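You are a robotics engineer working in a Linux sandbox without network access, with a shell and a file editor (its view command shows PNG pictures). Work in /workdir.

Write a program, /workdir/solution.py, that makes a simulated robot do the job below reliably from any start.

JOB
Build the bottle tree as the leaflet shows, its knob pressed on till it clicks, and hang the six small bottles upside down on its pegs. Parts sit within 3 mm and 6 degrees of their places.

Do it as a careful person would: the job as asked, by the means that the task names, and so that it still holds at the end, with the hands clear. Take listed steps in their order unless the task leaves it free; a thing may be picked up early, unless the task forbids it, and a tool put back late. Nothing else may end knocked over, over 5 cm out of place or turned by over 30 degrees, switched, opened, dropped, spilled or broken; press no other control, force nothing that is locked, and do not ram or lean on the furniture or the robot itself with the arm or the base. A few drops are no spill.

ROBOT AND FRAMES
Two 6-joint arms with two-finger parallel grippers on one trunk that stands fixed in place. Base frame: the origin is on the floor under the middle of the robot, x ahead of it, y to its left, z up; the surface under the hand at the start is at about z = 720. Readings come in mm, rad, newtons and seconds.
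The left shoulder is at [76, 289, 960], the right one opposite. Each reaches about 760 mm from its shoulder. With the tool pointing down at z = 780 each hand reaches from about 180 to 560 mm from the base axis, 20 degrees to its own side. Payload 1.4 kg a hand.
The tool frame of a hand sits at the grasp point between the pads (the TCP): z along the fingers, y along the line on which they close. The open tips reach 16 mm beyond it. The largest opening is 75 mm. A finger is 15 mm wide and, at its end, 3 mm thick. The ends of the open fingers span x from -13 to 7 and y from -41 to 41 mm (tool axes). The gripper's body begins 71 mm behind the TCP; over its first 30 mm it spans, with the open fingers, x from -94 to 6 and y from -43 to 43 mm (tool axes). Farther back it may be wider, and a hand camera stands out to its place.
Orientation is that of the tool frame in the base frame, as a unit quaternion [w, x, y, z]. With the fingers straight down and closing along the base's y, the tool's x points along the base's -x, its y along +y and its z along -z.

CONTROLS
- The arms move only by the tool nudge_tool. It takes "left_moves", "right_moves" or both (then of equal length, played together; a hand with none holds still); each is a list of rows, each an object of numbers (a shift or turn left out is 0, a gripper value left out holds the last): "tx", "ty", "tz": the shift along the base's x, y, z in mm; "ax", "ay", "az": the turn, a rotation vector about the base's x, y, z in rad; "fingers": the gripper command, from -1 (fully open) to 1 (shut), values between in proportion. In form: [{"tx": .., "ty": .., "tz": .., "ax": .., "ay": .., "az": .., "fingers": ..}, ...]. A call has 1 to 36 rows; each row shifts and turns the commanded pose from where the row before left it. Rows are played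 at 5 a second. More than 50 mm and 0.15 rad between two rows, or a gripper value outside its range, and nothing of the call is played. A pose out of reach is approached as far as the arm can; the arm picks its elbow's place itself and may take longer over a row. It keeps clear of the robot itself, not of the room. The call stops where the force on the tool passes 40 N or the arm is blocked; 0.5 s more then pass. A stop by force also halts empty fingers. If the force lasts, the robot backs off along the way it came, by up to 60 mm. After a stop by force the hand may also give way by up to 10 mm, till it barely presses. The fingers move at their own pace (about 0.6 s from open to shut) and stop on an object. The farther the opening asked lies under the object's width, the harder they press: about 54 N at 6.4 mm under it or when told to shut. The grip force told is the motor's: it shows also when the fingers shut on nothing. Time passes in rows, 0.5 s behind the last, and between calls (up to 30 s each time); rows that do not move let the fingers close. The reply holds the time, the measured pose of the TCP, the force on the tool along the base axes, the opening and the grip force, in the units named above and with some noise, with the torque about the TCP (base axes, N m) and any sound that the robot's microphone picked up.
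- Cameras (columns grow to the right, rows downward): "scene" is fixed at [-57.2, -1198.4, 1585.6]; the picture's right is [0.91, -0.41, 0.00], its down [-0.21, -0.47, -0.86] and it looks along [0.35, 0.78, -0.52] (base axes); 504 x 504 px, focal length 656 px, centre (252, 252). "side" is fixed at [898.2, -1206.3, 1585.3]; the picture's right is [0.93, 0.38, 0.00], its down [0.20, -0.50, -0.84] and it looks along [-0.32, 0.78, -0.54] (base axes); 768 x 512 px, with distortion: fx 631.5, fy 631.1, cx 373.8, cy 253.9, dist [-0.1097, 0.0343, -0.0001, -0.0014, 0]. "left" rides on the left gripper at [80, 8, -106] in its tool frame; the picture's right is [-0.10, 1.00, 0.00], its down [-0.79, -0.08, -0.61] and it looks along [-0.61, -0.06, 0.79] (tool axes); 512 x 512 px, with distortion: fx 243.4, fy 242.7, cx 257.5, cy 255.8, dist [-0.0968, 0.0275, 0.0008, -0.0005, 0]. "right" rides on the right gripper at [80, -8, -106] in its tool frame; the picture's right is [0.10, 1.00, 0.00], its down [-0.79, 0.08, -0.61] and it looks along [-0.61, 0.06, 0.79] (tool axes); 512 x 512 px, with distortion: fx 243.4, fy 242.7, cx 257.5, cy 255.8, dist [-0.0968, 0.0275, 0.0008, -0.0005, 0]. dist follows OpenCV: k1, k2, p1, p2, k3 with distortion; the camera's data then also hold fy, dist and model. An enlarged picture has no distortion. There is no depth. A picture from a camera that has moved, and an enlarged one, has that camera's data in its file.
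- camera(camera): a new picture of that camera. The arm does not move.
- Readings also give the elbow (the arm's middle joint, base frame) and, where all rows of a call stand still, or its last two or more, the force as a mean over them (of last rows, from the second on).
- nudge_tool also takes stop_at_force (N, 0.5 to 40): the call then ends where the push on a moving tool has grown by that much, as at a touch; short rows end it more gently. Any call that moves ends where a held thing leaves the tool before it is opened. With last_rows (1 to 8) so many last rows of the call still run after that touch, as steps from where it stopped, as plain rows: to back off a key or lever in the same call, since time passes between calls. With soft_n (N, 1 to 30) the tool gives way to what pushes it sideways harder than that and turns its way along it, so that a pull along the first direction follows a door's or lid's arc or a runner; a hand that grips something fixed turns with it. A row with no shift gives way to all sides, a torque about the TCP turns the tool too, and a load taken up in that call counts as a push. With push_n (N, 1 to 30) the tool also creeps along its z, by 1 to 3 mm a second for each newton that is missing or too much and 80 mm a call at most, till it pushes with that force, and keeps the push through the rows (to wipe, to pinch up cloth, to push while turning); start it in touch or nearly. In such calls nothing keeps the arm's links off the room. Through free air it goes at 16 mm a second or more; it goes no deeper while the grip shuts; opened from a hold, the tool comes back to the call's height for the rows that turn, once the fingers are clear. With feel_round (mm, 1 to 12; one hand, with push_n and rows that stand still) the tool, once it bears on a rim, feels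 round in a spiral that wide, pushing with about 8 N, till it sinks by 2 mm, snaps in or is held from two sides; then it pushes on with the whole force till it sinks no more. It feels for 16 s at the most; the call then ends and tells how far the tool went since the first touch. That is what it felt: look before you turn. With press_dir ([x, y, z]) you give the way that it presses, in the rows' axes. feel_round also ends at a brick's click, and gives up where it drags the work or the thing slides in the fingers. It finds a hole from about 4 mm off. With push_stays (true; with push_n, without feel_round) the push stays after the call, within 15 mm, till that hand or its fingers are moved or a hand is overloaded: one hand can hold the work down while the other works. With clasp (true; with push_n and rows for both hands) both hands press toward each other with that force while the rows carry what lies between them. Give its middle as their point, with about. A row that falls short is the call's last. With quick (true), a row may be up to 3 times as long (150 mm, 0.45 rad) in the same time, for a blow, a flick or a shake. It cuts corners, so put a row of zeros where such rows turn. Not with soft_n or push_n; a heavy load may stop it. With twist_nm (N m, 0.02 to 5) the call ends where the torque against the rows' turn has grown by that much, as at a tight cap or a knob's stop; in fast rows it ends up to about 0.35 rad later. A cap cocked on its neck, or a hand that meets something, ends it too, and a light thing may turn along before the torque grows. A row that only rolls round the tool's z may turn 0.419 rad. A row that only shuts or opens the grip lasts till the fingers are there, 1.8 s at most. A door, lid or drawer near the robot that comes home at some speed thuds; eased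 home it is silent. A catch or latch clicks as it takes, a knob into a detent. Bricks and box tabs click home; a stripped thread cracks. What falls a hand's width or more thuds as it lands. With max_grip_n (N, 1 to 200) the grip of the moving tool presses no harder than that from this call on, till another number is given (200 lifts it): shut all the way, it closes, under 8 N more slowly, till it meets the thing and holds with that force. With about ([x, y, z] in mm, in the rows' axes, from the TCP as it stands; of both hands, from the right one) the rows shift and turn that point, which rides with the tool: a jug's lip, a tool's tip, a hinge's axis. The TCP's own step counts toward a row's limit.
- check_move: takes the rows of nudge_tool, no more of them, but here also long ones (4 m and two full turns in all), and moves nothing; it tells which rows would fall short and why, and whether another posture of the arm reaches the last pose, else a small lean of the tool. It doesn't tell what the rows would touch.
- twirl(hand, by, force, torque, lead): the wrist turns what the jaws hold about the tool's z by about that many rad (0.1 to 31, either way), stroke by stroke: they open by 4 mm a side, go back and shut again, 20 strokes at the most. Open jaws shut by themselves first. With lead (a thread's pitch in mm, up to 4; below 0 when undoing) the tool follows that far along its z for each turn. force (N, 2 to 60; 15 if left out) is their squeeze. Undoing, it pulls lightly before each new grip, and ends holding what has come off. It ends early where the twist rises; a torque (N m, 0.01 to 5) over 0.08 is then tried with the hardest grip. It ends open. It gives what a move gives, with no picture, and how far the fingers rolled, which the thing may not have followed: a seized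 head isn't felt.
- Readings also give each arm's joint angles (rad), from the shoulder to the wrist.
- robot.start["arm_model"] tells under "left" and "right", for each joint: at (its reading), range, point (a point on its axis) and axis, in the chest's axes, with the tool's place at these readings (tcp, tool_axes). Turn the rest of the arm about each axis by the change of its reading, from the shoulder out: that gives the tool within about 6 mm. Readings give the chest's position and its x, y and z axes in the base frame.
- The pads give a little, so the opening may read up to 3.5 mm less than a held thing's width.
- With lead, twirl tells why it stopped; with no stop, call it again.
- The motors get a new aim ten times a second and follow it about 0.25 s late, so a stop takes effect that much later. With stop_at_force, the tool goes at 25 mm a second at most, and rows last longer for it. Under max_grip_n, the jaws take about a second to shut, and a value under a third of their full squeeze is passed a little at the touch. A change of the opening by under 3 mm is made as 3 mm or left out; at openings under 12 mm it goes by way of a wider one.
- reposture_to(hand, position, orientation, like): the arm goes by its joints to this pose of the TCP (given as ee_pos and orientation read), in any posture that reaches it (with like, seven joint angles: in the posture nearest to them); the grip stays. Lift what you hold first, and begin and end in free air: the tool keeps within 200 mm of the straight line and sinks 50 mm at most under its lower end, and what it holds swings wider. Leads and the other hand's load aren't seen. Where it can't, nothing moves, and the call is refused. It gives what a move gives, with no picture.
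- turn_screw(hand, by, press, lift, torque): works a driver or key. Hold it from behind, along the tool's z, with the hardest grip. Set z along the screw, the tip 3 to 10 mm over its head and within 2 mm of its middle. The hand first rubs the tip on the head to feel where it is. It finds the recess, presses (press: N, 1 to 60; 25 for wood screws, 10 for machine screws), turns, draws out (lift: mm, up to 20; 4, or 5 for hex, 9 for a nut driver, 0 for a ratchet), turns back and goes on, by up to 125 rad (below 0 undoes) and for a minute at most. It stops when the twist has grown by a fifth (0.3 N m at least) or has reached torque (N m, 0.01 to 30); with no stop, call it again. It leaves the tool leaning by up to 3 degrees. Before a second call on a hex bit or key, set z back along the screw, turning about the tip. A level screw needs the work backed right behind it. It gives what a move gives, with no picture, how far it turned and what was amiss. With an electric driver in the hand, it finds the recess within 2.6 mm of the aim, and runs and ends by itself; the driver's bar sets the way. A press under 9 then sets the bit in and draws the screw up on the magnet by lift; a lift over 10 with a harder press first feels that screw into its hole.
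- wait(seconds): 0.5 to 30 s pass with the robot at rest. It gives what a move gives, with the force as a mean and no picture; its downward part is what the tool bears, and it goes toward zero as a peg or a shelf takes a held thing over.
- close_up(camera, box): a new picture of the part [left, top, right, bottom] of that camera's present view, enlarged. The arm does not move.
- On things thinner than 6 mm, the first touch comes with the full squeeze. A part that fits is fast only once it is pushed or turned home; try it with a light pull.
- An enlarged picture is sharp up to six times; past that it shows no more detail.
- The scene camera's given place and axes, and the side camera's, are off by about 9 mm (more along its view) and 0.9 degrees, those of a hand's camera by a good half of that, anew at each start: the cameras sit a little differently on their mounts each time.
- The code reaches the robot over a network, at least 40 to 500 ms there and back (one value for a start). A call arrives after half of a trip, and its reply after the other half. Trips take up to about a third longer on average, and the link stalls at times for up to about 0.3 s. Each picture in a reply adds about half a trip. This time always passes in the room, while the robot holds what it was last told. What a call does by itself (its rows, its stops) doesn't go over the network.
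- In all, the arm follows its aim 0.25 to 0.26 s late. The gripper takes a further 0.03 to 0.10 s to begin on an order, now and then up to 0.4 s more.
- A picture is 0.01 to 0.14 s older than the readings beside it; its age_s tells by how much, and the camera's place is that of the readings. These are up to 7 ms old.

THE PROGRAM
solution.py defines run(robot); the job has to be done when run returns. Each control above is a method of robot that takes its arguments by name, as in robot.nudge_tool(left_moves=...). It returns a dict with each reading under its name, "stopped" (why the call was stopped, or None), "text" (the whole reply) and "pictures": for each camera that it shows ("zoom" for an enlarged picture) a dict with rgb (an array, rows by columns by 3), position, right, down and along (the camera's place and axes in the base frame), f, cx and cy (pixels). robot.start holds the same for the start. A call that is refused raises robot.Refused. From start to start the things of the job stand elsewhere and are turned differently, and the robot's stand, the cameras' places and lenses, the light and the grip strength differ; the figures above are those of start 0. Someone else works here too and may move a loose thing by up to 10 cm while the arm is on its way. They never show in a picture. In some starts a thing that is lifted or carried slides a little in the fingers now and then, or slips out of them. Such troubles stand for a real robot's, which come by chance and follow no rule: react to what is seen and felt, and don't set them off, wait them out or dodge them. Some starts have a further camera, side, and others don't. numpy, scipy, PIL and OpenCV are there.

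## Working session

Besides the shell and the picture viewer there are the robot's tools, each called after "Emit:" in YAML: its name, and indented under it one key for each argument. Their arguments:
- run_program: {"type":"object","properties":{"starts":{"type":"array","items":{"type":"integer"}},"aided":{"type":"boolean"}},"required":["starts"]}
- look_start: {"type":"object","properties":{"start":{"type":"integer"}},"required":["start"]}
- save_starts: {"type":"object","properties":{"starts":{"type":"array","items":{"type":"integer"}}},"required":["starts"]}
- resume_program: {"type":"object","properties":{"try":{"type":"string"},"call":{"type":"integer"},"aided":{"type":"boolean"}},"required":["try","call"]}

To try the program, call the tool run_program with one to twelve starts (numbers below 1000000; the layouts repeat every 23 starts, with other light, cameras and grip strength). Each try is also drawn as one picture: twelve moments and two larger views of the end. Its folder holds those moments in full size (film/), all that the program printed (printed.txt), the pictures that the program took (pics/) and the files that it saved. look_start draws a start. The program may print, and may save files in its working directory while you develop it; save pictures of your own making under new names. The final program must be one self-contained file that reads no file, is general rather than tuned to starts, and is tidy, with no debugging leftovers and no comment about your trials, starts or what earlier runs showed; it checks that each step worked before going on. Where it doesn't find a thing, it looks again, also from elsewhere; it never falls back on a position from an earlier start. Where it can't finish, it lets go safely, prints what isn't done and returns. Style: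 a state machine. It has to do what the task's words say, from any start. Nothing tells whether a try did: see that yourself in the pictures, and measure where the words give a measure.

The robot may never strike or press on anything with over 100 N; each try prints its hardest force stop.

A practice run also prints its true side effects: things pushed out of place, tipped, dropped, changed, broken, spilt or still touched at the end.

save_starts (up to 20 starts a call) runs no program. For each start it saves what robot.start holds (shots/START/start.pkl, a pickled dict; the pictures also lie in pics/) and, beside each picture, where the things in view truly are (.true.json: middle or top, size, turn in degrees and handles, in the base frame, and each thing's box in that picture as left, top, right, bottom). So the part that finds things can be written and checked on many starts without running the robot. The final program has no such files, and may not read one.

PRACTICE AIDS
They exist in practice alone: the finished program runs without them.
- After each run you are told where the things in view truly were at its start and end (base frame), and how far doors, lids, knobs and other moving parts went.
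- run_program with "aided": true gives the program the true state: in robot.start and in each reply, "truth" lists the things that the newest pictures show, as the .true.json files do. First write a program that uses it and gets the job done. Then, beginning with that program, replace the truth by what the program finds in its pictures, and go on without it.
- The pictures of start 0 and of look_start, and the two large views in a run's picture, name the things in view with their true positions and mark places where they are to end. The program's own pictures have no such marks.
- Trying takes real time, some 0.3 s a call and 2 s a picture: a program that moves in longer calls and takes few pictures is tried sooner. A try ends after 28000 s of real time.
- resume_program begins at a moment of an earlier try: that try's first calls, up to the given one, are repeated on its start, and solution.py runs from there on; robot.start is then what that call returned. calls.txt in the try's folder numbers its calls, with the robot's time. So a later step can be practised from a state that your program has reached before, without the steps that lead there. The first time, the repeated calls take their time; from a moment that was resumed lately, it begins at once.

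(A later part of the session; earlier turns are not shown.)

```bash
cd /workdir; cat src/4_vision.py src/5_eyes.py
```

```text
# --------------------------------------------------------------------------------------- vision

def picture_pose(picture):
    axes = np.column_stack([picture['right'], picture['down'], picture['along']])
    return pose(Rotation.from_matrix(axes).as_matrix(), picture['position'])


def sample(image, pixels):
    pixels = pixels.astype(np.float32)
    return cv2.remap(image, pixels[..., 0], pixels[..., 1], cv2.INTER_LINEAR,
                     borderMode=cv2.BORDER_REPLICATE)


class View:
    """One picture, with its colours taken relative to the grey of the table."""

    def __init__(self, camera, picture, postures, grey=None):
        self.camera, self.postures = camera, postures
        self.focal = np.array([picture['f'], picture.get('fy', picture['f'])], float)
        self.centre = np.array([picture['cx'], picture['cy']], float) - 0.5
        self.lens = np.zeros(5) if picture.get('dist') is None else np.array(picture['dist'], float)
        self.rgb = np.asarray(picture['rgb'])[..., :3]
        self.size = np.array(self.rgb.shape[1::-1])
        self.grey = self.table_grey(picture_pose(picture)) if grey is None else grey
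        self.cache = {}

    def table_grey(self, T):
        table = np.mgrid[320:700:8, -450:450:8, TABLE:TABLE + 1].reshape(3, -1).T
        table = carry(inverse(T), table)
        colours = sample(self.rgb, self.pixels(table[self.shows(table)])[None])[0].astype(float)
        colours = colours[colours.min(1) > 0.7 * colours.max(1)]
        return np.median(colours[colours.sum(1) > 0.6 * np.percentile(colours.sum(1), 80)], 0)

    def pixels(self, points):
        depth = np.maximum(points[..., 2], 1e-3)
        x, y = points[..., 0] / depth, points[..., 1] / depth
        k1, k2, p1, p2, k3 = self.lens
        r = x * x + y * y
        scale = 1 + r * (k1 + r * (k2 + r * k3)) + 2 * p1 * y + 2 * p2 * x
        return np.stack([x * scale + p2 * r, y * scale + p1 * r], -1) * self.focal + self.centre

    def rays(self, pixels):
        flat = cv2.undistortPoints(((pixels - self.centre) / self.focal)[:, None], np.eye(3), self.lens)
        return np.c_[flat[:, 0], np.ones(len(flat))]

    def shows(self, points):
        pixels = self.pixels(points)
        return ((points[..., 2] > 20) & (norm(points[..., :2]) < 1.9 * points[..., 2])
                & ((pixels > 3) & (pixels < self.size - 4)).all(-1))

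    def layers(self, colour):
        """The smoothed picture, with a fourth layer that tells how much a pixel has that colour."""
        if colour not in self.cache:
            image = cv2.GaussianBlur(self.rgb / self.grey.astype(np.float32), (0, 0), 0.7)
            red, green, blue = cv2.split(image)
            total = red + green + blue + 0.2
            redness = (red - np.maximum(green, blue)) / total
            if colour == 'red':
                share = ramp(redness, 0.12, 0.32)
            elif colour == 'green':
                share = ramp((green - np.maximum(red, blue)) / total, 0.01, 0.09)
            elif colour == 'brown':
                share = ramp((red - blue) / total, 0.04, 0.12) * ramp(redness, 0.28, 0.18)
            elif colour == 'white':
                share = ramp(np.minimum(green, blue), 0.7, 1.4)
            else:
                share = ramp(total, 2.6, 1.2)
            self.cache[colour] = np.dstack([image, share]).astype(np.float32)
        return self.cache[colour]

    def directions(self, colour, blur):
        """At a coarse scale: the way edges run, and the way the colour grows."""
        if (colour, blur) not in self.cache:
            image = cv2.GaussianBlur(self.layers(colour), (0, 0), blur)
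            dx, dy = [cv2.Sobel(image, cv2.CV_32F, *order, scale=blur / 8) for order in ((1, 0), (0, 1))]
            xx, yy, xy = [np.einsum('ijk,ijk->ij', a[..., :3], b[..., :3]) for a, b in ((dx, dx), (dy, dy), (dx, dy))]
            weight = 1 / (xx + yy + 0.03 ** 2)
            self.cache[colour, blur] = np.dstack([(xx - yy) * weight, 2 * xy * weight,
                                                  2.5 * dx[..., 3], 2.5 * dy[..., 3]])
        return self.cache[colour, blur]


def hidden(points, blockers):
    """Which points, given in the camera's frame, lie behind one of the (shape, pose) pairs."""
    result = np.zeros(len(points), bool)
    for shape, T in blockers:
        back = inverse(T)
        result |= shape.hides(back[:3, 3], carry(back, points))
    return result


class Outline:
    """The visible lines of a shape that stands at T in the camera's frame, as points in the picture."""

    def __init__(self, view, shape, T, blockers):
        self.view, self.shape = view, shape
        eye, focal = inverse(T)[:3, 3], view.focal[0]
        spacing = np.clip(focal * shape.radius / norm(shape.middle - eye) / 18, 1.2, 3.5)
        points, tangents, normals, rim = shape.outline(eye, spacing / focal)
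        keep = view.shows(carry(T, points))
        keep[keep] = ~shape.hides(eye, (points + 0.3 * normals)[keep])
        self.possible = keep.sum()
        points, tangents, normals, rim = points[keep], tangents[keep], normals[keep], rim[keep]
        seen = carry(T, points)
        out = unit(np.cross(tangents, points - eye))
        out = (out * np.where((out * normals).sum(1) < 0, -1, 1)[:, None]) @ T[:3, :3].T
        margin = out * (3 * seen[:, 2:] / focal + 0.5)
        keep = ~hidden(np.vstack([seen + margin, seen - margin]), blockers).reshape(2, -1).any(0)
        alike = [(other, place) for other, place in blockers if getattr(other, 'colour', '') == shape.colour]
        self.plain = (rim & ~hidden(3 * (seen + 0.6 * margin), alike + [(shape, T)]))[keep]
        points, tangents, seen, out = points[keep], tangents[keep], seen[keep], out[keep]
        self.points, self.count = points, len(points)
        self.pixels = view.pixels(seen)
        self.scale = focal / norm(seen)
        rates = np.stack([view.pixels(seen + 0.01 * axis) - self.pixels for axis in np.eye(3)], -1) / 0.01
        self.along = unit((rates @ (tangents @ T[:3, :3].T)[..., None])[..., 0])
        self.out = self.along[:, ::-1] * (1, -1)
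        self.out *= np.sign(np.einsum('ij,ijk,ik->i', self.out, rates, out))[:, None]
        rates = rates @ T[:3, :3]
        self.rates = np.concatenate([rates, np.cross(points[:, None], rates)], -1)
        self.outward_rates = np.einsum('ij,ijk->ik', self.out, self.rates)

    def doubt(self, cov):
        """How far off the lines may be, in pixels."""
        return np.sqrt(((self.outward_rates @ cov) * self.outward_rates).sum(1).mean())

    def scores(self, steps, blur):
        """How well the lines would lie on edges after each of the steps."""
        some = slice(None, None, max(self.count // 110, 1))
        (x, y), plain = self.out[some].T, self.plain[some]
        wanted = np.stack([x * x - y * y, 2 * x * y, -x * plain, -y * plain], 1)
        pixels = self.pixels[some] + (self.rates[some] @ steps.T).transpose(2, 0, 1)
        found = sample(self.view.directions(self.shape.colour, blur), pixels)
        return found.reshape(len(steps), -1) @ wanted.ravel() / len(wanted)

    def edges(self, reach):
        """For each point: how far outward the best edge lies, its contrast, and the colour inside."""
        offsets = np.arange(-reach - 1, reach + 1.1, 0.5)
        lines = self.pixels[:, None] + offsets[:, None] * self.out[:, None]
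        layers = self.view.layers(self.shape.colour)
        before, at, after = [sample(layers, lines + side * self.along[:, None]) for side in (-1.5, 0, 1.5)]
        profile = (before + at + after) / 3
        slope = profile[:, 2:] - profile[:, :-2]
        steep = norm(slope[..., :3])
        crossing = norm((after - before)[:, 2:-2, :3]) / 3
        contrast = (steep[:, 1:-1] - crossing).clip(0) / (0.4 + norm(profile[:, 2:-2, :3]))
        peak = (steep[:, 1:-1] > steep[:, :-2]) & (steep[:, 1:-1] >= steep[:, 2:])
        favour = 1 + np.clip(-6 * slope[:, 1:-1, 3], -0.7, 1.0) * self.plain[:, None]
        merit = peak * np.sqrt(contrast) * favour * np.exp(-(offsets[2:-2] / reach) ** 2)
        rows, best = np.arange(self.count), merit.argmax(1)
        a, b, c = [steep[rows, best + k] for k in range(3)]
        offset = offsets[best + 2] + 0.25 * (a - c) / np.minimum(a - 2 * b + c, -1e-9) * peak[rows, best]
        return offset, contrast[rows, best] * peak[rows, best], profile[:, 1, 3]


@dataclass
class Match:
    """A shape fitted to one picture: its pose, the cost around it, and how well it fits."""
    T: np.ndarray
    information: np.ndarray
    pull: np.ndarray
    quality: float
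    colour: float
    weight: float
    surprise: float


FEWEST_POINTS = 14
DRAWS = np.random.default_rng(0).standard_normal((1500, 6))


def search_widely(shape, cov, sights):
    """A step that puts a shape's outline near its edges, by rounds of ever closer trials.

    sights: for each view the pose in which the shape is expected there, and what may hide it.
    """
    values, vectors = np.linalg.eigh(cov)
    root = vectors * np.sqrt(values.clip(0))
    draws = np.zeros((1, 6))
    for width in 1.3 * 0.45 ** np.arange(7):
        best = draws[0]
        outlines = [Outline(view, shape, T @ pose_of_step(root @ best), blockers) for view, T, blockers in sights]
        doubts = {outline: width * outline.doubt(cov) for outline in outlines if outline.count >= FEWEST_POINTS}
        if max(doubts.values(), default=0) < 1.3:
            break
        draws, scores = np.vstack([draws, np.resize(draws, DRAWS.shape) + width * DRAWS]), []
        for outline, doubt in doubts.items():
            blur = min(0.3 * doubt, 0.12 * shape.radius * outline.scale.mean())
            scores.append(outline.scores((draws - best) @ root.T, 2 ** int(np.clip(np.log2(blur) + 0.5, 0, 3))))
        scores = np.average(scores, 0, [min(outline.count, 60) for outline in doubts])
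        draws = draws[np.argsort(0.004 * (draws ** 2).sum(1) - scores)[:12]]
    return root @ draws[0]


def match(view, shape, T, cov, blockers):
    """Fits a shape expected at T, give or take cov; None if too little of it is in view."""
    step = np.r_[search_widely(shape, cov, [(view, T, blockers)]), 0]
    prior = block_diag(cov, 0.3 ** 2)
    for reach in (5, 3, 2.5):
        start, fitted = step, T @ pose_of_step(step[:6])
        outline = Outline(view, shape, fitted, blockers)
        if outline.count < FEWEST_POINTS:
            return None
        offset, contrast, colour = outline.edges(reach)
        rates = np.c_[outline.outward_rates, outline.plain]
        offset = offset - rates[:, 6] * start[6]
        noise = np.hypot(0.45, 0.12 * outline.scale)
        trust = ramp(contrast, 0.012, 0.07) / noise ** 2 * min(1, 60 / outline.count)
        for _ in range(4):
            miss = offset - rates @ (step - start)
            weights = trust / (1 + (miss / (0.8 * reach * noise)) ** 2) ** 2
            information, pull = (rates.T * weights) @ rates, rates.T @ (weights * offset)
            force = np.linalg.solve(np.eye(7) + information @ prior, pull + information @ start)
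            step = prior @ force
    good = ramp(contrast, 0.012, 0.03) * ramp(np.abs(offset - rates @ (step - start)) / noise, 3.0, 1.5)
    share = np.where(outline.plain, 1.0, 0.25)
    to_middle = adjoint(pose(fitted[:3, :3].T, shape.middle))
    depth = norm(carry(fitted, shape.middle))
    across = np.hypot(0.12, 0.2 * depth / view.focal[0])
    model = block_diag(to_middle @ spread(across, across, 0.003 * depth, [0.003] * 3) @ to_middle.T, prior[6, 6])
    soften = np.linalg.inv(np.eye(7) + information @ model)
    return Match(fitted, (soften @ information)[:6, :6], (soften @ (pull + information[:, 6] * start[6]))[:6],
                 good @ share / share.sum(), colour @ outline.plain / max(outline.plain.sum(), 1),
                 share.sum(), float(force[:6] @ step[:6]))


GRID = 4.0
GRID_X, GRID_Y = np.arange(170, 900, GRID), np.arange(-760, 760, GRID)


def scan(evidence, shape, rest):
    """Likely poses on the table of a shape that rests so, best first.

    evidence: for each view its pose and a mask of the pixels that nothing known accounts for.
    """
    solids = carry_solids(rest, shape.solids)
    reach = int((shape.radius + norm(carry(rest, shape.middle)[:2]) + 20) / GRID)
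    around = np.mgrid[-reach:reach + 1, -reach:reach + 1].transpose(1, 2, 0) * GRID
    upright = abs(rest[2, 2]) > 0.99
    yaws = np.arange(0, (shape.period if upright else 2 * np.pi) or 0.01, 12 * DEG)
    top = (solids[:, 2] + np.abs(solids[:, 5]) * solids[:, 8]
           + norm(solids[:, 3:5]) * (solids[:, 6] + solids[:, 7])).max()
    levels = int(np.clip(top / 14, 2, 7))
    sums = np.zeros((len(yaws), 2, len(GRID_X), len(GRID_Y), 2), np.float32)
    sizes = np.zeros((len(yaws), 2))
    for height in (np.arange(levels) + 0.5) * top / levels:
        plane = np.stack(np.broadcast_arrays(GRID_X[:, None], GRID_Y, TABLE + height), -1)
        votes = np.zeros(plane.shape[:2] + (2,), np.float32)
        for view, T, free in evidence:
            seen = carry(inverse(T), plane).astype(np.float32)
            layers = np.dstack([view.layers(shape.colour)[..., 3] * free, free])
            votes += sample(layers, view.pixels(seen)) * view.shows(seen)[..., None]
        cut = np.dstack([around, np.full(around.shape[:2], height)])
        for k, yaw in enumerate(yaws):
            gap = distances(carry(spin(2, -yaw), cut), solids)
            for side, kernel in enumerate([gap < 0, (gap > 7) & (gap < 18)]):
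                sums[k, side] += cv2.filter2D(votes, -1, kernel.astype(np.float32), borderType=cv2.BORDER_CONSTANT)
                sizes[k, side] += kernel.sum()
    seen = sums[..., 1] / sizes[..., None, None]
    shares = sums[..., 0] / (sums[..., 1] + 1)
    scores = (shares[:, 0] - shares[:, 1]) * seen.min(1) / (seen.min(1) + 0.6)
    best = scores.max(0).astype(np.float32)
    peaks = np.argwhere((best == cv2.dilate(best, np.ones((7, 7)))) & (best > 0.04))
    return [shift(GRID_X[i], GRID_Y[j], TABLE) @ spin(2, yaws[scores[:, i, j].argmax()]) @ rest
            for i, j in sorted(peaks, key=lambda peak: -best[tuple(peak)])]
HAND_CAMERA_DOUBT = spread(2.5, 2.5, 6.5, 0.007, 0.007, 0.005)
FIXED_CAMERA_DOUBT = spread(5, 5, 12, 0.012, 0.012, 0.01)
NEST_DOUBT = spread(0.3, 0.3, 0.3, 0.005, 0.005, 0.001)
GOOD_FIT, FAIR_FIT, POOR_FIT, NO_FIT = 0.7, 0.55, 0.45, 0.3


def table_doubt(shape, T, across, yaw):
    """Doubt about a thing that rests on the table at T, in its own frame."""
    upright = T[2, 2] > 0.99
    give = (0.2, 0.001) if upright else (2.0, 0.06)
    to_body = adjoint(pose(T[:3, :3].T, shape.middle * (0, 0, 1)))
    turn = yaw if shape.period or not upright else 0.001
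    return to_body @ spread(across, across, give[0], give[1], give[1], turn) @ to_body.T


def grip_doubt(part, slide, turn):
    """Doubt about a part between the pads, in its own frame: it can slide and turn in their plane."""
    to_part = adjoint(inverse(part.local))
    return to_part @ spread(slide, slide / 12, slide, turn / 12, turn, turn / 12) @ to_part.T


def is_hung(body):
    """Hung bottles show through one another, so they make poor landmarks."""
    return body.shape is BOTTLE and isinstance(body.parent, Body)


class Eyes:
    """Takes pictures and keeps the belief in line with them."""

    def __init__(self, robot, arms):
        self.robot, self.arms, self.belief = robot, arms, arms.belief
        self.cameras, self.mounts, self.wide = {}, {}, {}
        for name, picture in robot.start['pictures'].items():
            if name in SIDE:
                self.mounts[name] = inverse(read_pose(name, robot.start)) @ picture_pose(picture)
                self.cameras[name] = self.belief.add(None, self.mounts[name], HAND_CAMERA_DOUBT, name)
            else:
                self.cameras[name] = self.belief.add(None, picture_pose(picture), FIXED_CAMERA_DOUBT)
            self.wide[name] = View(name, picture, arms.postures())
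        self.fixed = [name for name in self.cameras if name not in SIDE]

    def view_of(self, name, picture):
        postures = self.arms.postures()
        if name in SIDE:
            q = joints_for(name, picture_pose(picture) @ inverse(self.mounts[name]))[0]
            postures[name] = replace(postures[name], q=q)
        return View(name, picture, postures, self.wide[name].grey)

    def picture(self, name):
        return self.view_of(name, self.robot.camera(camera=name)['pictures'][name])

    def close_up(self, name, points, margin):
        """An enlarged picture of the points and so many mm around them; None if they are not in view."""
        wide = self.wide[name]
        seen = carry(inverse(self.belief.pose(self.cameras[name])), np.atleast_2d(points))
        seen = seen[wide.shows(seen)]
        if not len(seen):
            return None
        pixels = wide.pixels(seen)
        half = np.ptp(pixels, axis=0).max() / 2 + margin * wide.focal[0] / norm(seen).min()
        half = np.clip(half, wide.size[1] / 12, wide.size[1] / 2 - 2)
        middle = np.clip((pixels.min(0) + pixels.max(0)) / 2, half + 1, wide.size - half - 1)
        box = [int(edge) for edge in np.r_[middle - half, middle + half]]
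        return self.view_of(name, self.robot.close_up(camera=name, box=box)['pictures']['zoom'])

    def blockers(self, view, without=None):
        belief = self.belief
        found = [(body.shape, belief.pose(body)) for body in belief.things() if body is not without]
        for hand, tool in belief.tools.items():
            half = view.postures[hand].opening / 2
            found += [(FINGERS[side], tool @ shift(y=side * half)) for side in (-1, 1)] + [(PALM, tool)]
            camera = PALM_BALLS[PALM_BALLS[:, 0] > (200 if hand == view.camera else 0)]
            found.append((Balls(arm_balls(hand, belief.joints[hand], camera)), HERE))
        back = inverse(belief.pose(self.cameras[view.camera]))
        return [(shape, back @ T) for shape, T in found]

    def sight(self, view, body):
        """The view, where it should show a thing, and what may hide that."""
        self.belief.visit(view.postures)
        return view, self.belief.relation(self.cameras[view.camera], body)[0], self.blockers(view, body)

    def match_body(self, view, body, extra=0):
        _, T, blockers = self.sight(view, body)
        return match(view, body.shape, T, self.belief.doubt(self.cameras[view.camera], body) + extra, blockers)

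    def take_in(self, view, body, fit):
        self.belief.fuse(self.cameras[view.camera], body, fit.T, fit.information, fit.pull)

    def match_fingers(self, view):
        """The open fingers in a hand's own picture tell how its camera sits."""
        camera = self.cameras[view.camera]
        fit = match(view, OPEN_FINGERS, inverse(camera.local), self.belief.doubt(camera, view.camera), [])
        if fit and fit.quality > GOOD_FIT:
            self.belief.fuse(camera, view.camera, fit.T, fit.information, fit.pull)

    def wander(self, body):
        """How a thing may have moved a little without the robot's knowing."""
        if body.parent is None:
            return table_doubt(body.shape, body.local, 9, 0.08)
        return grip_doubt(body, 6, 0.1) if body.parent in SIDE else spread(0.5, 0.5, 8, 0.015, 0.015, 0.015)

    def observe(self, view, bodies, restless=()):
        """Corrects the belief by a picture; tells for each body that is in view whether it was there.

        A restless body that does not fit where it is believed to be is sought around that place.
        """
        result = {}
        for body in bodies if view else ():
            fit = self.match_body(view, body)
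            if fit is None:
                continue
            if body in restless and (fit.quality < 0.85 or fit.surprise > 16):
                moved = self.match_body(view, body, self.wander(body))
                if moved and moved.quality > POOR_FIT + 0.15 and (
                        moved.quality - fit.quality + 0.006 * (fit.surprise - moved.surprise) > 0.12):
                    self.belief.loosen(body, self.wander(body))
                    fit = moved
            if fit.quality > POOR_FIT and fit.surprise < 45:
                self.take_in(view, body, fit)
                body.misses = 0
            elif fit.weight > 25 and (fit.quality < NO_FIT or body.shape is not PEG):
                body.misses += 1
            result[body] = fit
        self.arms.report()
        return result

    def look(self, camera, *bodies):
        """A whole picture, in which the loose things and these may have moved."""
        things = [body for body in self.belief.things() if body in bodies or not is_hung(body)]
        restless = [body for body in things if body.parent is None or (body in bodies and body.parent not in SIDE)]
        return self.observe(self.picture(camera), things, restless)

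    def look_closely(self, camera, body, margin, bodies):
        ends = carry(self.belief.pose(body), [(0, 0, 0), 2 * body.shape.middle * UP])
        return self.observe(self.close_up(camera, ends, margin), bodies)

    def all_round(self):
        return [self.picture(camera) for camera in self.cameras]

    def unexplained(self, view):
        """The view's pose, and a mask of its pixels that show neither the robot nor a known thing."""
        self.belief.visit(view.postures)
        columns, rows = view.size // 4
        pixels = (np.mgrid[:rows, :columns].reshape(2, -1).T[:, ::-1] + 0.5) * view.size / (columns, rows) - 0.5
        free = ~hidden(5000 * view.rays(pixels), self.blockers(view)).reshape(rows, columns)
        free = cv2.resize(free.astype(np.float32), tuple(int(side) for side in view.size))
        return view, self.belief.pose(self.cameras[view.camera]), cv2.erode(free, np.ones((3, 3)))

    def is_free(self, shape, T, but):
        others = [carry_solids(self.belief.pose(body), body.shape.solids)
                  for body in self.belief.things() if body is not but]
        middles, halves = shape.solids[:, :3], shape.solids[:, 3:6] * shape.solids[:, 8:]
        core = carry(T, np.vstack([middles - 0.7 * halves, middles, middles + 0.7 * halves]))
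        return not others or distances(core, np.vstack(others)).min() > 0.7 * shape.solids[:, 6].min()

    def best_yaw(self, shape, fits):
        """The turn about z that explains the fitted views best."""
        yaws = np.arange(-shape.period / 2, shape.period / 2, 5 * DEG)
        scores = np.zeros(len(yaws))
        for view, fit, blockers in fits:
            outlines = [Outline(view, shape, fit.T @ spin(2, yaw), blockers) for yaw in yaws]
            scores += [line.count and line.scores(np.zeros((1, 6)), 1)[0] * fit.weight for line in outlines]
        return yaws[scores.argmax()]

    def fits(self, body, views):
        return [(view, fit, self.blockers(view, body)) for view in views if (fit := self.match_body(view, body))]

    @staticmethod
    def agreement(fits):
        """Quality and colour of the fits in several views, taken together."""
        weights = np.array([min(fit.weight, 60) for _, fit, _ in fits] + [8])
        return weights @ ([(fit.quality, fit.colour) for _, fit, _ in fits] + [(0, 0)]) / weights.sum()

    def settle(self, body, views, boldness=1):
        """If two or more views agree that a thing is a little way off, believes it to be there."""
        before, doubt = body.local, self.wander(body)
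        quality = self.agreement(fits := self.fits(body, views))[0]
        if len(fits) > 1 and min(fit.quality - fit.surprise / 200 for _, fit, _ in fits) < 0.8:
            self.shuffle(body, views, doubt * boldness ** 2)
            fits = self.fits(body, views)
            if self.agreement(fits)[0] > quality + 0.05 and sum(fit.quality > FAIR_FIT for _, fit, _ in fits) > 1:
                self.belief.loosen(body, doubt / 16)
            else:
                body.local = before
        self.arms.report()

    def shuffle(self, body, views, doubt):
        """Moves a thing, within the doubt, to where it fits all the views best."""
        sights = [self.sight(view, body) for view in views]
        body.local = body.local @ pose_of_step(search_widely(body.shape, doubt, sights))

    def confirm(self, body, views):
        """Whether the views show a thing about where it is believed to be; None if they cannot see there."""
        for boldness in (1, 3) if body.parent in SIDE else (1,):
            self.settle(body, views, boldness)
        quality, colour = self.agreement(fits := self.fits(body, views))
        if body.shape is BOTTLE and body.parent:
            seen = any(fit.quality > GOOD_FIT and fit.colour > 0.2 for _, fit, _ in fits)
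        else:
            seen = quality > NO_FIT if body.shape is PEG and body.parent else quality > POOR_FIT and colour > 0.3
        for view in views if seen and not is_hung(body) else ():
            self.observe(view, [body])
        self.arms.report()
        return seen if fits else None

    def find(self, body, views, rests, nests=()):
        """Seeks a thing in what the views show besides the known things.

        rests: the ways in which it may rest on the table; nests: places for it in other things.
        """
        belief, shape = self.belief, body.shape
        riders = [rider for rider in belief.riders(body) if rider is not body]
        before = body.parent, body.local, body.known
        for absent in (body, *riders):
            absent.known = False
        evidence = [self.unexplained(view) for view in views]
        trials = [self.try_place(body, parent, local, NEST_DOUBT, views) for parent, local in nests]
        for rest in rests:
            for T in scan(evidence, shape, rest)[:8]:
                T = shift(z=self.floor_at(carry(T, shape.middle))) @ T
                trials.append(self.try_place(body, None, T, table_doubt(shape, T, 12 if shape is FOOT else 5, 0.1), views))
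                if trials[-1][0] > GOOD_FIT - 0.05:
                    break
        quality, place = max(trials, key=lambda trial: trial[0], default=(0, None))
        if quality > FAIR_FIT:
            belief.put(body, *place)
            for view in views:
                self.observe(view, [body])
        else:
            belief.put(body, *before[:2], NEST_DOUBT)
            body.known = before[2]
        for rider in riders:
            rider.known = True
        if riders and quality > FAIR_FIT:
            self.settle_turn(body, riders, views)
        self.arms.report()
        return quality > FAIR_FIT

    def floor_at(self, point):
        return TRAY_FLOOR * any(norm((foot.local[:3, 3] - point)[:2]) < TRAY for foot in self.belief.things(FOOT))

    def try_place(self, body, parent, local, doubt, views):
        """How well a thing fits the views about there, and the place at which it does."""
        shape = body.shape
        if not self.is_free(shape, self.belief.pose(parent) @ local, parent):
            return 0, None
        self.belief.put(body, parent, local, doubt)
        if local[2, 2] < 0.99:
            self.shuffle(body, views, doubt)
            self.belief.put(body, parent, body.local, doubt := doubt / 10)
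        quality, colour = self.agreement(fits := self.fits(body, views))
        body.known = False
        if quality > FAIR_FIT and shape in (FOOT, TIER) and local[2, 2] > 0.99:
            body.local = local @ spin(2, self.best_yaw(shape, fits))
        return quality * (colour > 0.4), (parent, body.local, doubt)

    def settle_turn(self, body, riders, views):
        """Of the turns in which a thing looks the same, takes the one that fits what it carries."""
        start, scores = body.local, {}
        for turn in np.arange(0, 2 * np.pi - 0.01, body.shape.period):
            body.local = start @ spin(2, turn)
            scores[turn] = sum(self.agreement(self.fits(rider, views))[0] for rider in riders)
        T = start @ spin(2, max(scores, key=scores.get))
        self.belief.put(body, None, T, table_doubt(body.shape, T, 3, 0.03))
        for view in views:
            self.observe(view, [body])
```

```bash
cd /workdir; cat src/6_arms.py
```

```text
# ----------------------------------------------------------------------------------------- arms

class Setback(Exception):
    """A step did not go as planned; the weight tells how much of the job's patience that uses up."""

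    def __init__(self, text, weight=1):
        super().__init__(text)
        self.weight = weight


ROW_KEYS = ('tx', 'ty', 'tz', 'ax', 'ay', 'az')
ROW_LIMIT, ROWS_A_CALL = (49.0, 0.148), 36
BRISK, CAREFUL, SLOW = (42.0, 0.125), (18.0, 0.08), (7.0, 0.04)
STIFFNESS = np.array([80.0, 80.0, 80.0, 10.0, 10.0, 10.0])
FRICTION = np.array([0.0, 0.16, 0.16, 0.055, 0.06, 0.075])
IDLE_BAND = np.array([0.0075, 0.0085, 0.0085, 0.022, 0.0185, 0.018])
SWING = np.array([0.001, 0.003, 0.008, 0.005, 0.001, 0.001])
STEP_SCATTER = np.array([0.0025, 0.006, 0.007, 0.007, 0.004, 0.004])
BACKLASH, ASTRAY = 0.0023, 0.075
JOINT_SETS = (np.arange(64)[:, None] >> np.arange(6)) % 2


def tool_steps(hand, path):
    """Shift and turn of the tool, in the base's axes, between neighbours on a path of joint angles."""
    T = tool_pose(hand, path)
    turns = Rotation.from_matrix(T[1:, :3, :3] @ np.swapaxes(T[:-1, :3, :3], 1, 2)).as_rotvec()
    return np.hstack([np.diff(T[:, :3, 3], axis=0), turns])


def duration(steps, speed):
    return np.maximum(norm(steps[:, :3]) / speed[0], norm(steps[:, 3:]) / speed[1])


def paced(hand, corners, speed):
    """A point for each row along a path through the corners, easing in and out."""
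    path = np.vstack([np.linspace(a, b, 12) for a, b in zip(corners, corners[1:])])
    rows = np.maximum(duration(tool_steps(hand, path), speed), np.abs(np.diff(path, axis=0)).max(1) / 0.16)
    along = np.r_[0, np.cumsum(rows + 1e-9)]
    count = np.arange(1, int(along[-1]) + 4)
    pace = np.cumsum(np.minimum(np.minimum(count, count[::-1]) / 2.5, 1))
    return np.column_stack([np.interp(pace / pace[-1] * along[-1], along, joint) for joint in path.T])


class Arm:
    """One arm in the joint angles of its readings.

    A joint comes to rest short of its aim, by a droop and by a friction band against its way,
    which is narrower after a sudden step. Both are learned from the moves and added to the aims.
    """

    def __init__(self, arms, hand):
        self.arms, self.hand = arms, hand
        self.q = joints_for(hand, read_pose(hand, arms.reply))[0]
        self.aim, self.aim_known = self.q, False
        self.sense, self.droop, self.droop_here = np.zeros((3, 6))
        self.band, self.load = IDLE_BAND, 0.0

    @property
    def opening(self):
        return self.arms.reply[self.hand + '_gripper_width']

    @property
    def grip(self):
        return self.arms.reply[self.hand + '_grip_force']

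    def read(self):
        q = joints_for(self.hand, read_pose(self.hand, self.arms.reply))[0]
        self.sense = np.clip(self.sense + (q - self.q) / BACKLASH, -1, 1)
        self.q = q

    def push_aims(self, q, force, point):
        """What to add to the aims for a force in N at a point."""
        return np.r_[force, np.cross(point, force)] @ joint_steps(self.hand, q) / 1000 / STIFFNESS

    def local_droop(self, q):
        return self.droop_here * np.exp(-np.abs(q - self.q).max() / 0.3)

    def aims_for(self, q, way):
        band = self.band + FRICTION * np.abs(gravity_torques(self.hand, q, self.load)) / STIFFNESS
        lift = self.push_aims(q, 9.81 * self.load * UP, tool_pose(self.hand, q)[:3, 3])
        return q + self.droop + self.local_droop(q) + way * band + lift

    def play(self, aims, opening=None):
        """Sends the aims as rows; a stop raises a Setback."""
        rows = []
        for aim in np.clip(aims, JOINT_LOW, JOINT_HIGH):
            count = 1
            while duration(steps := tool_steps(self.hand, np.linspace(self.aim, aim, count + 1)), ROW_LIMIT).max() > 1:
                count += 1
            rows += [dict(zip(ROW_KEYS, map(float, step))) for step in steps]
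            self.aim = aim
        if opening is not None:
            rows[0]['fingers'] = float(1 - 2 * opening / OPEN)
        self.aim_known = False
        for first in range(0, len(rows), ROWS_A_CALL):
            reply = self.arms.call('nudge_tool', **{self.hand + '_moves': rows[first:first + ROWS_A_CALL]})
            if reply['stopped']:
                raise Setback(f'the {self.hand} arm stopped: {reply["stopped"]}')
        self.aim_known = True

    def follow(self, path, opening=None, free=True, extra=0):
        """Moves through the points of a path, one a row; extra is added to their aims."""
        way = np.clip((path[min(2, len(path) - 1)] - self.q) / 0.001, -1, 1)
        aims = [self.aims_for(self.q, 0.8 * way)]
        for before, q, more in zip([self.q, *path], path, np.broadcast_to(extra, np.shape(path))):
            way = np.clip(way + (q - before) / 0.001, -1, 1)
            aims.append(self.aims_for(q, way) + more - way * SWING * (len(path) == 1))
        far = np.abs(path - self.q).max() > 0.05
        self.droop_here = self.local_droop(path[-1])
        self.play(aims, opening)
        if free and np.abs(path[-1] - self.q).max() > ASTRAY:
            self.aim_known = False
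            raise Setback(f'the {self.hand} arm did not get where it was sent')
        if free:
            short = np.clip(path[-1] - self.q, -0.02, 0.02) * (np.abs(way) == 1)
            self.droop, self.droop_here = self.droop + 0.04 * short, self.droop_here + 0.25 * short
            self.band = np.clip(self.band + 0.05 * short * way, 0.3 * IDLE_BAND, 2.5 * IDLE_BAND)
            if far:
                self.sense = np.where(np.abs(way) == 1, way, self.sense)
                self.arms.report()

    def relax(self):
        """Takes off whatever force the aims put on the work."""
        self.play(np.linspace(self.aim, self.aims_for(self.q, 0), 3)[1:])

    def set_fingers(self, opening):
        self.play([self.aim], opening)
        for _ in range(3):
            before = self.opening
            if abs(before - opening) < 2 or (before > opening and self.grip > 20):
                break
            self.play([self.aim])
            if abs(self.opening - before) < 0.5:
                break

    def jump_to(self, q):
        """Goes to q by the robot's own motion, after which the aim is known again."""
        self.aim = np.clip(self.aims_for(q, 0), JOINT_LOW, JOINT_HIGH)
        T = tool_pose(self.hand, self.aim)
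        x, y, z, w = map(float, Rotation.from_matrix(T[:3, :3]).as_quat())
        reply = self.arms.call('reposture_to', hand=self.hand, position=T[:3, 3].tolist(), orientation=[w, x, y, z])
        if reply['stopped']:
            raise Setback(f'the {self.hand} arm stopped: {reply["stopped"]}')
        self.aim_known = True


class Arms(dict):
    """Both arms, the last reply of the robot, and the belief that follows its readings."""

    def __init__(self, robot):
        super().__init__()
        self.robot, self.reply, self.heard = robot, robot.start, ''
        self.update({hand: Arm(self, hand) for hand in SIDE})
        self.belief = Belief(self.postures())

    def call(self, control, **arguments):
        try:
            self.reply = getattr(self.robot, control)(**arguments)
        except self.robot.Refused as refusal:
            raise Setback(f'the robot refused a move: {refusal}') from refusal
        self.heard += str(self.reply.get('heard') or '')
        for arm in self.values():
            arm.read()
        self.report()
        return self.reply

    def postures(self):
        return {hand: Posture(arm.q, arm.sense, arm.opening, arm.load) for hand, arm in self.items()}

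    def report(self):
        self.belief.visit(self.postures())


class Motion:
    """Moves the arms to true poses, as far as the belief knows them."""

    def __init__(self, arms, planner):
        self.arms, self.belief, self.planner = arms, arms.belief, planner

    def as_read(self, hand, path):
        arm, belief = self.arms[hand], self.belief
        sense, result = arm.sense, []
        for before, q in zip([belief.joints[hand], *path], path):
            sense = np.clip(sense + (q - before) / BACKLASH, -1, 1)
            result.append(q - belief.error_terms(hand, Posture(q, sense, 0, arm.load)) @ belief.errors[hand])
        return np.array(result)

    @staticmethod
    def joints(hand, poses):
        q, room = joints_for(hand, poses)
        if np.min(room) < -0.06:
            raise Setback(f'the {hand} hand cannot reach there')
        return q

    def travel(self, hand, goal, opening=None):
        arm = self.arms[hand]
        corners = self.planner.way(hand, goal, max(arm.opening, opening or 0))
        arm.follow(self.as_read(hand, paced(hand, corners, BRISK)), opening)

    def park(self, hand):
        rest = self.planner.rest(hand)
        if np.abs(self.belief.joints[hand] - rest).max() > 0.1:
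            self.travel(hand, rest)

    def sweep(self, hand, poses, speed, free=True):
        corners = np.vstack([self.belief.joints[hand], self.joints(hand, poses)])
        self.arms[hand].follow(self.as_read(hand, paced(hand, corners, speed)), free=free)

    def slide(self, hand, goal, speed, free=True):
        """Moves the tool to a pose in a straight line."""
        start = self.belief.pose(hand)
        step = step_of_pose(inverse(start) @ goal)
        self.sweep(hand, start @ pose_of_step(np.outer(np.linspace(0.2, 1, 5), step)), speed, free)

    def effects(self, hand, frame):
        """How each joint moves a frame that rides on the tool, as a small step in that frame."""
        return adjoint(inverse(self.belief.pose(hand) @ frame)) @ joint_steps(hand, self.belief.joints[hand])

    def trim(self, hand, goal, frame, weights, enough):
        """Nudges a frame that rides on the tool onto a goal, with the joints that step most surely."""
        for attempt in range(6):
            error = weights * step_of_pose(inverse(self.belief.pose(hand) @ frame) @ goal)
            effects = weights[:, None] * self.effects(hand, frame)
            moves = (np.linalg.pinv(effects * JOINT_SETS[:, None], 1e-3) @ error) * JOINT_SETS
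            misses = norm(error - moves @ effects.T) ** 2 + 0.5 * JOINT_SETS @ (STEP_SCATTER * norm(effects.T)) ** 2
            move = moves[(misses + 100 * norm(moves) ** 2).argmin()]
            if norm(error) < enough * (1 + 0.12 * attempt) or not move.any():
                break
            self.arms[hand].follow(self.as_read(hand, [self.belief.joints[hand] + move]))

    def press(self, hand, poses, frame, force):
        """Takes the tool through poses, one a row, while a frame on it bears on the work with a force."""
        arm = self.arms[hand]
        path = self.as_read(hand, self.joints(hand, poses))
        shares = ramp(np.arange(1, len(path) + 1), 0, 2 + norm(force) / 6)
        arm.follow(path, free=False, extra=[arm.push_aims(q, share * force, (tool_pose(hand, q) @ frame)[:3, 3])
                                            for q, share in zip(path, shares)])
        arm.relax()
```

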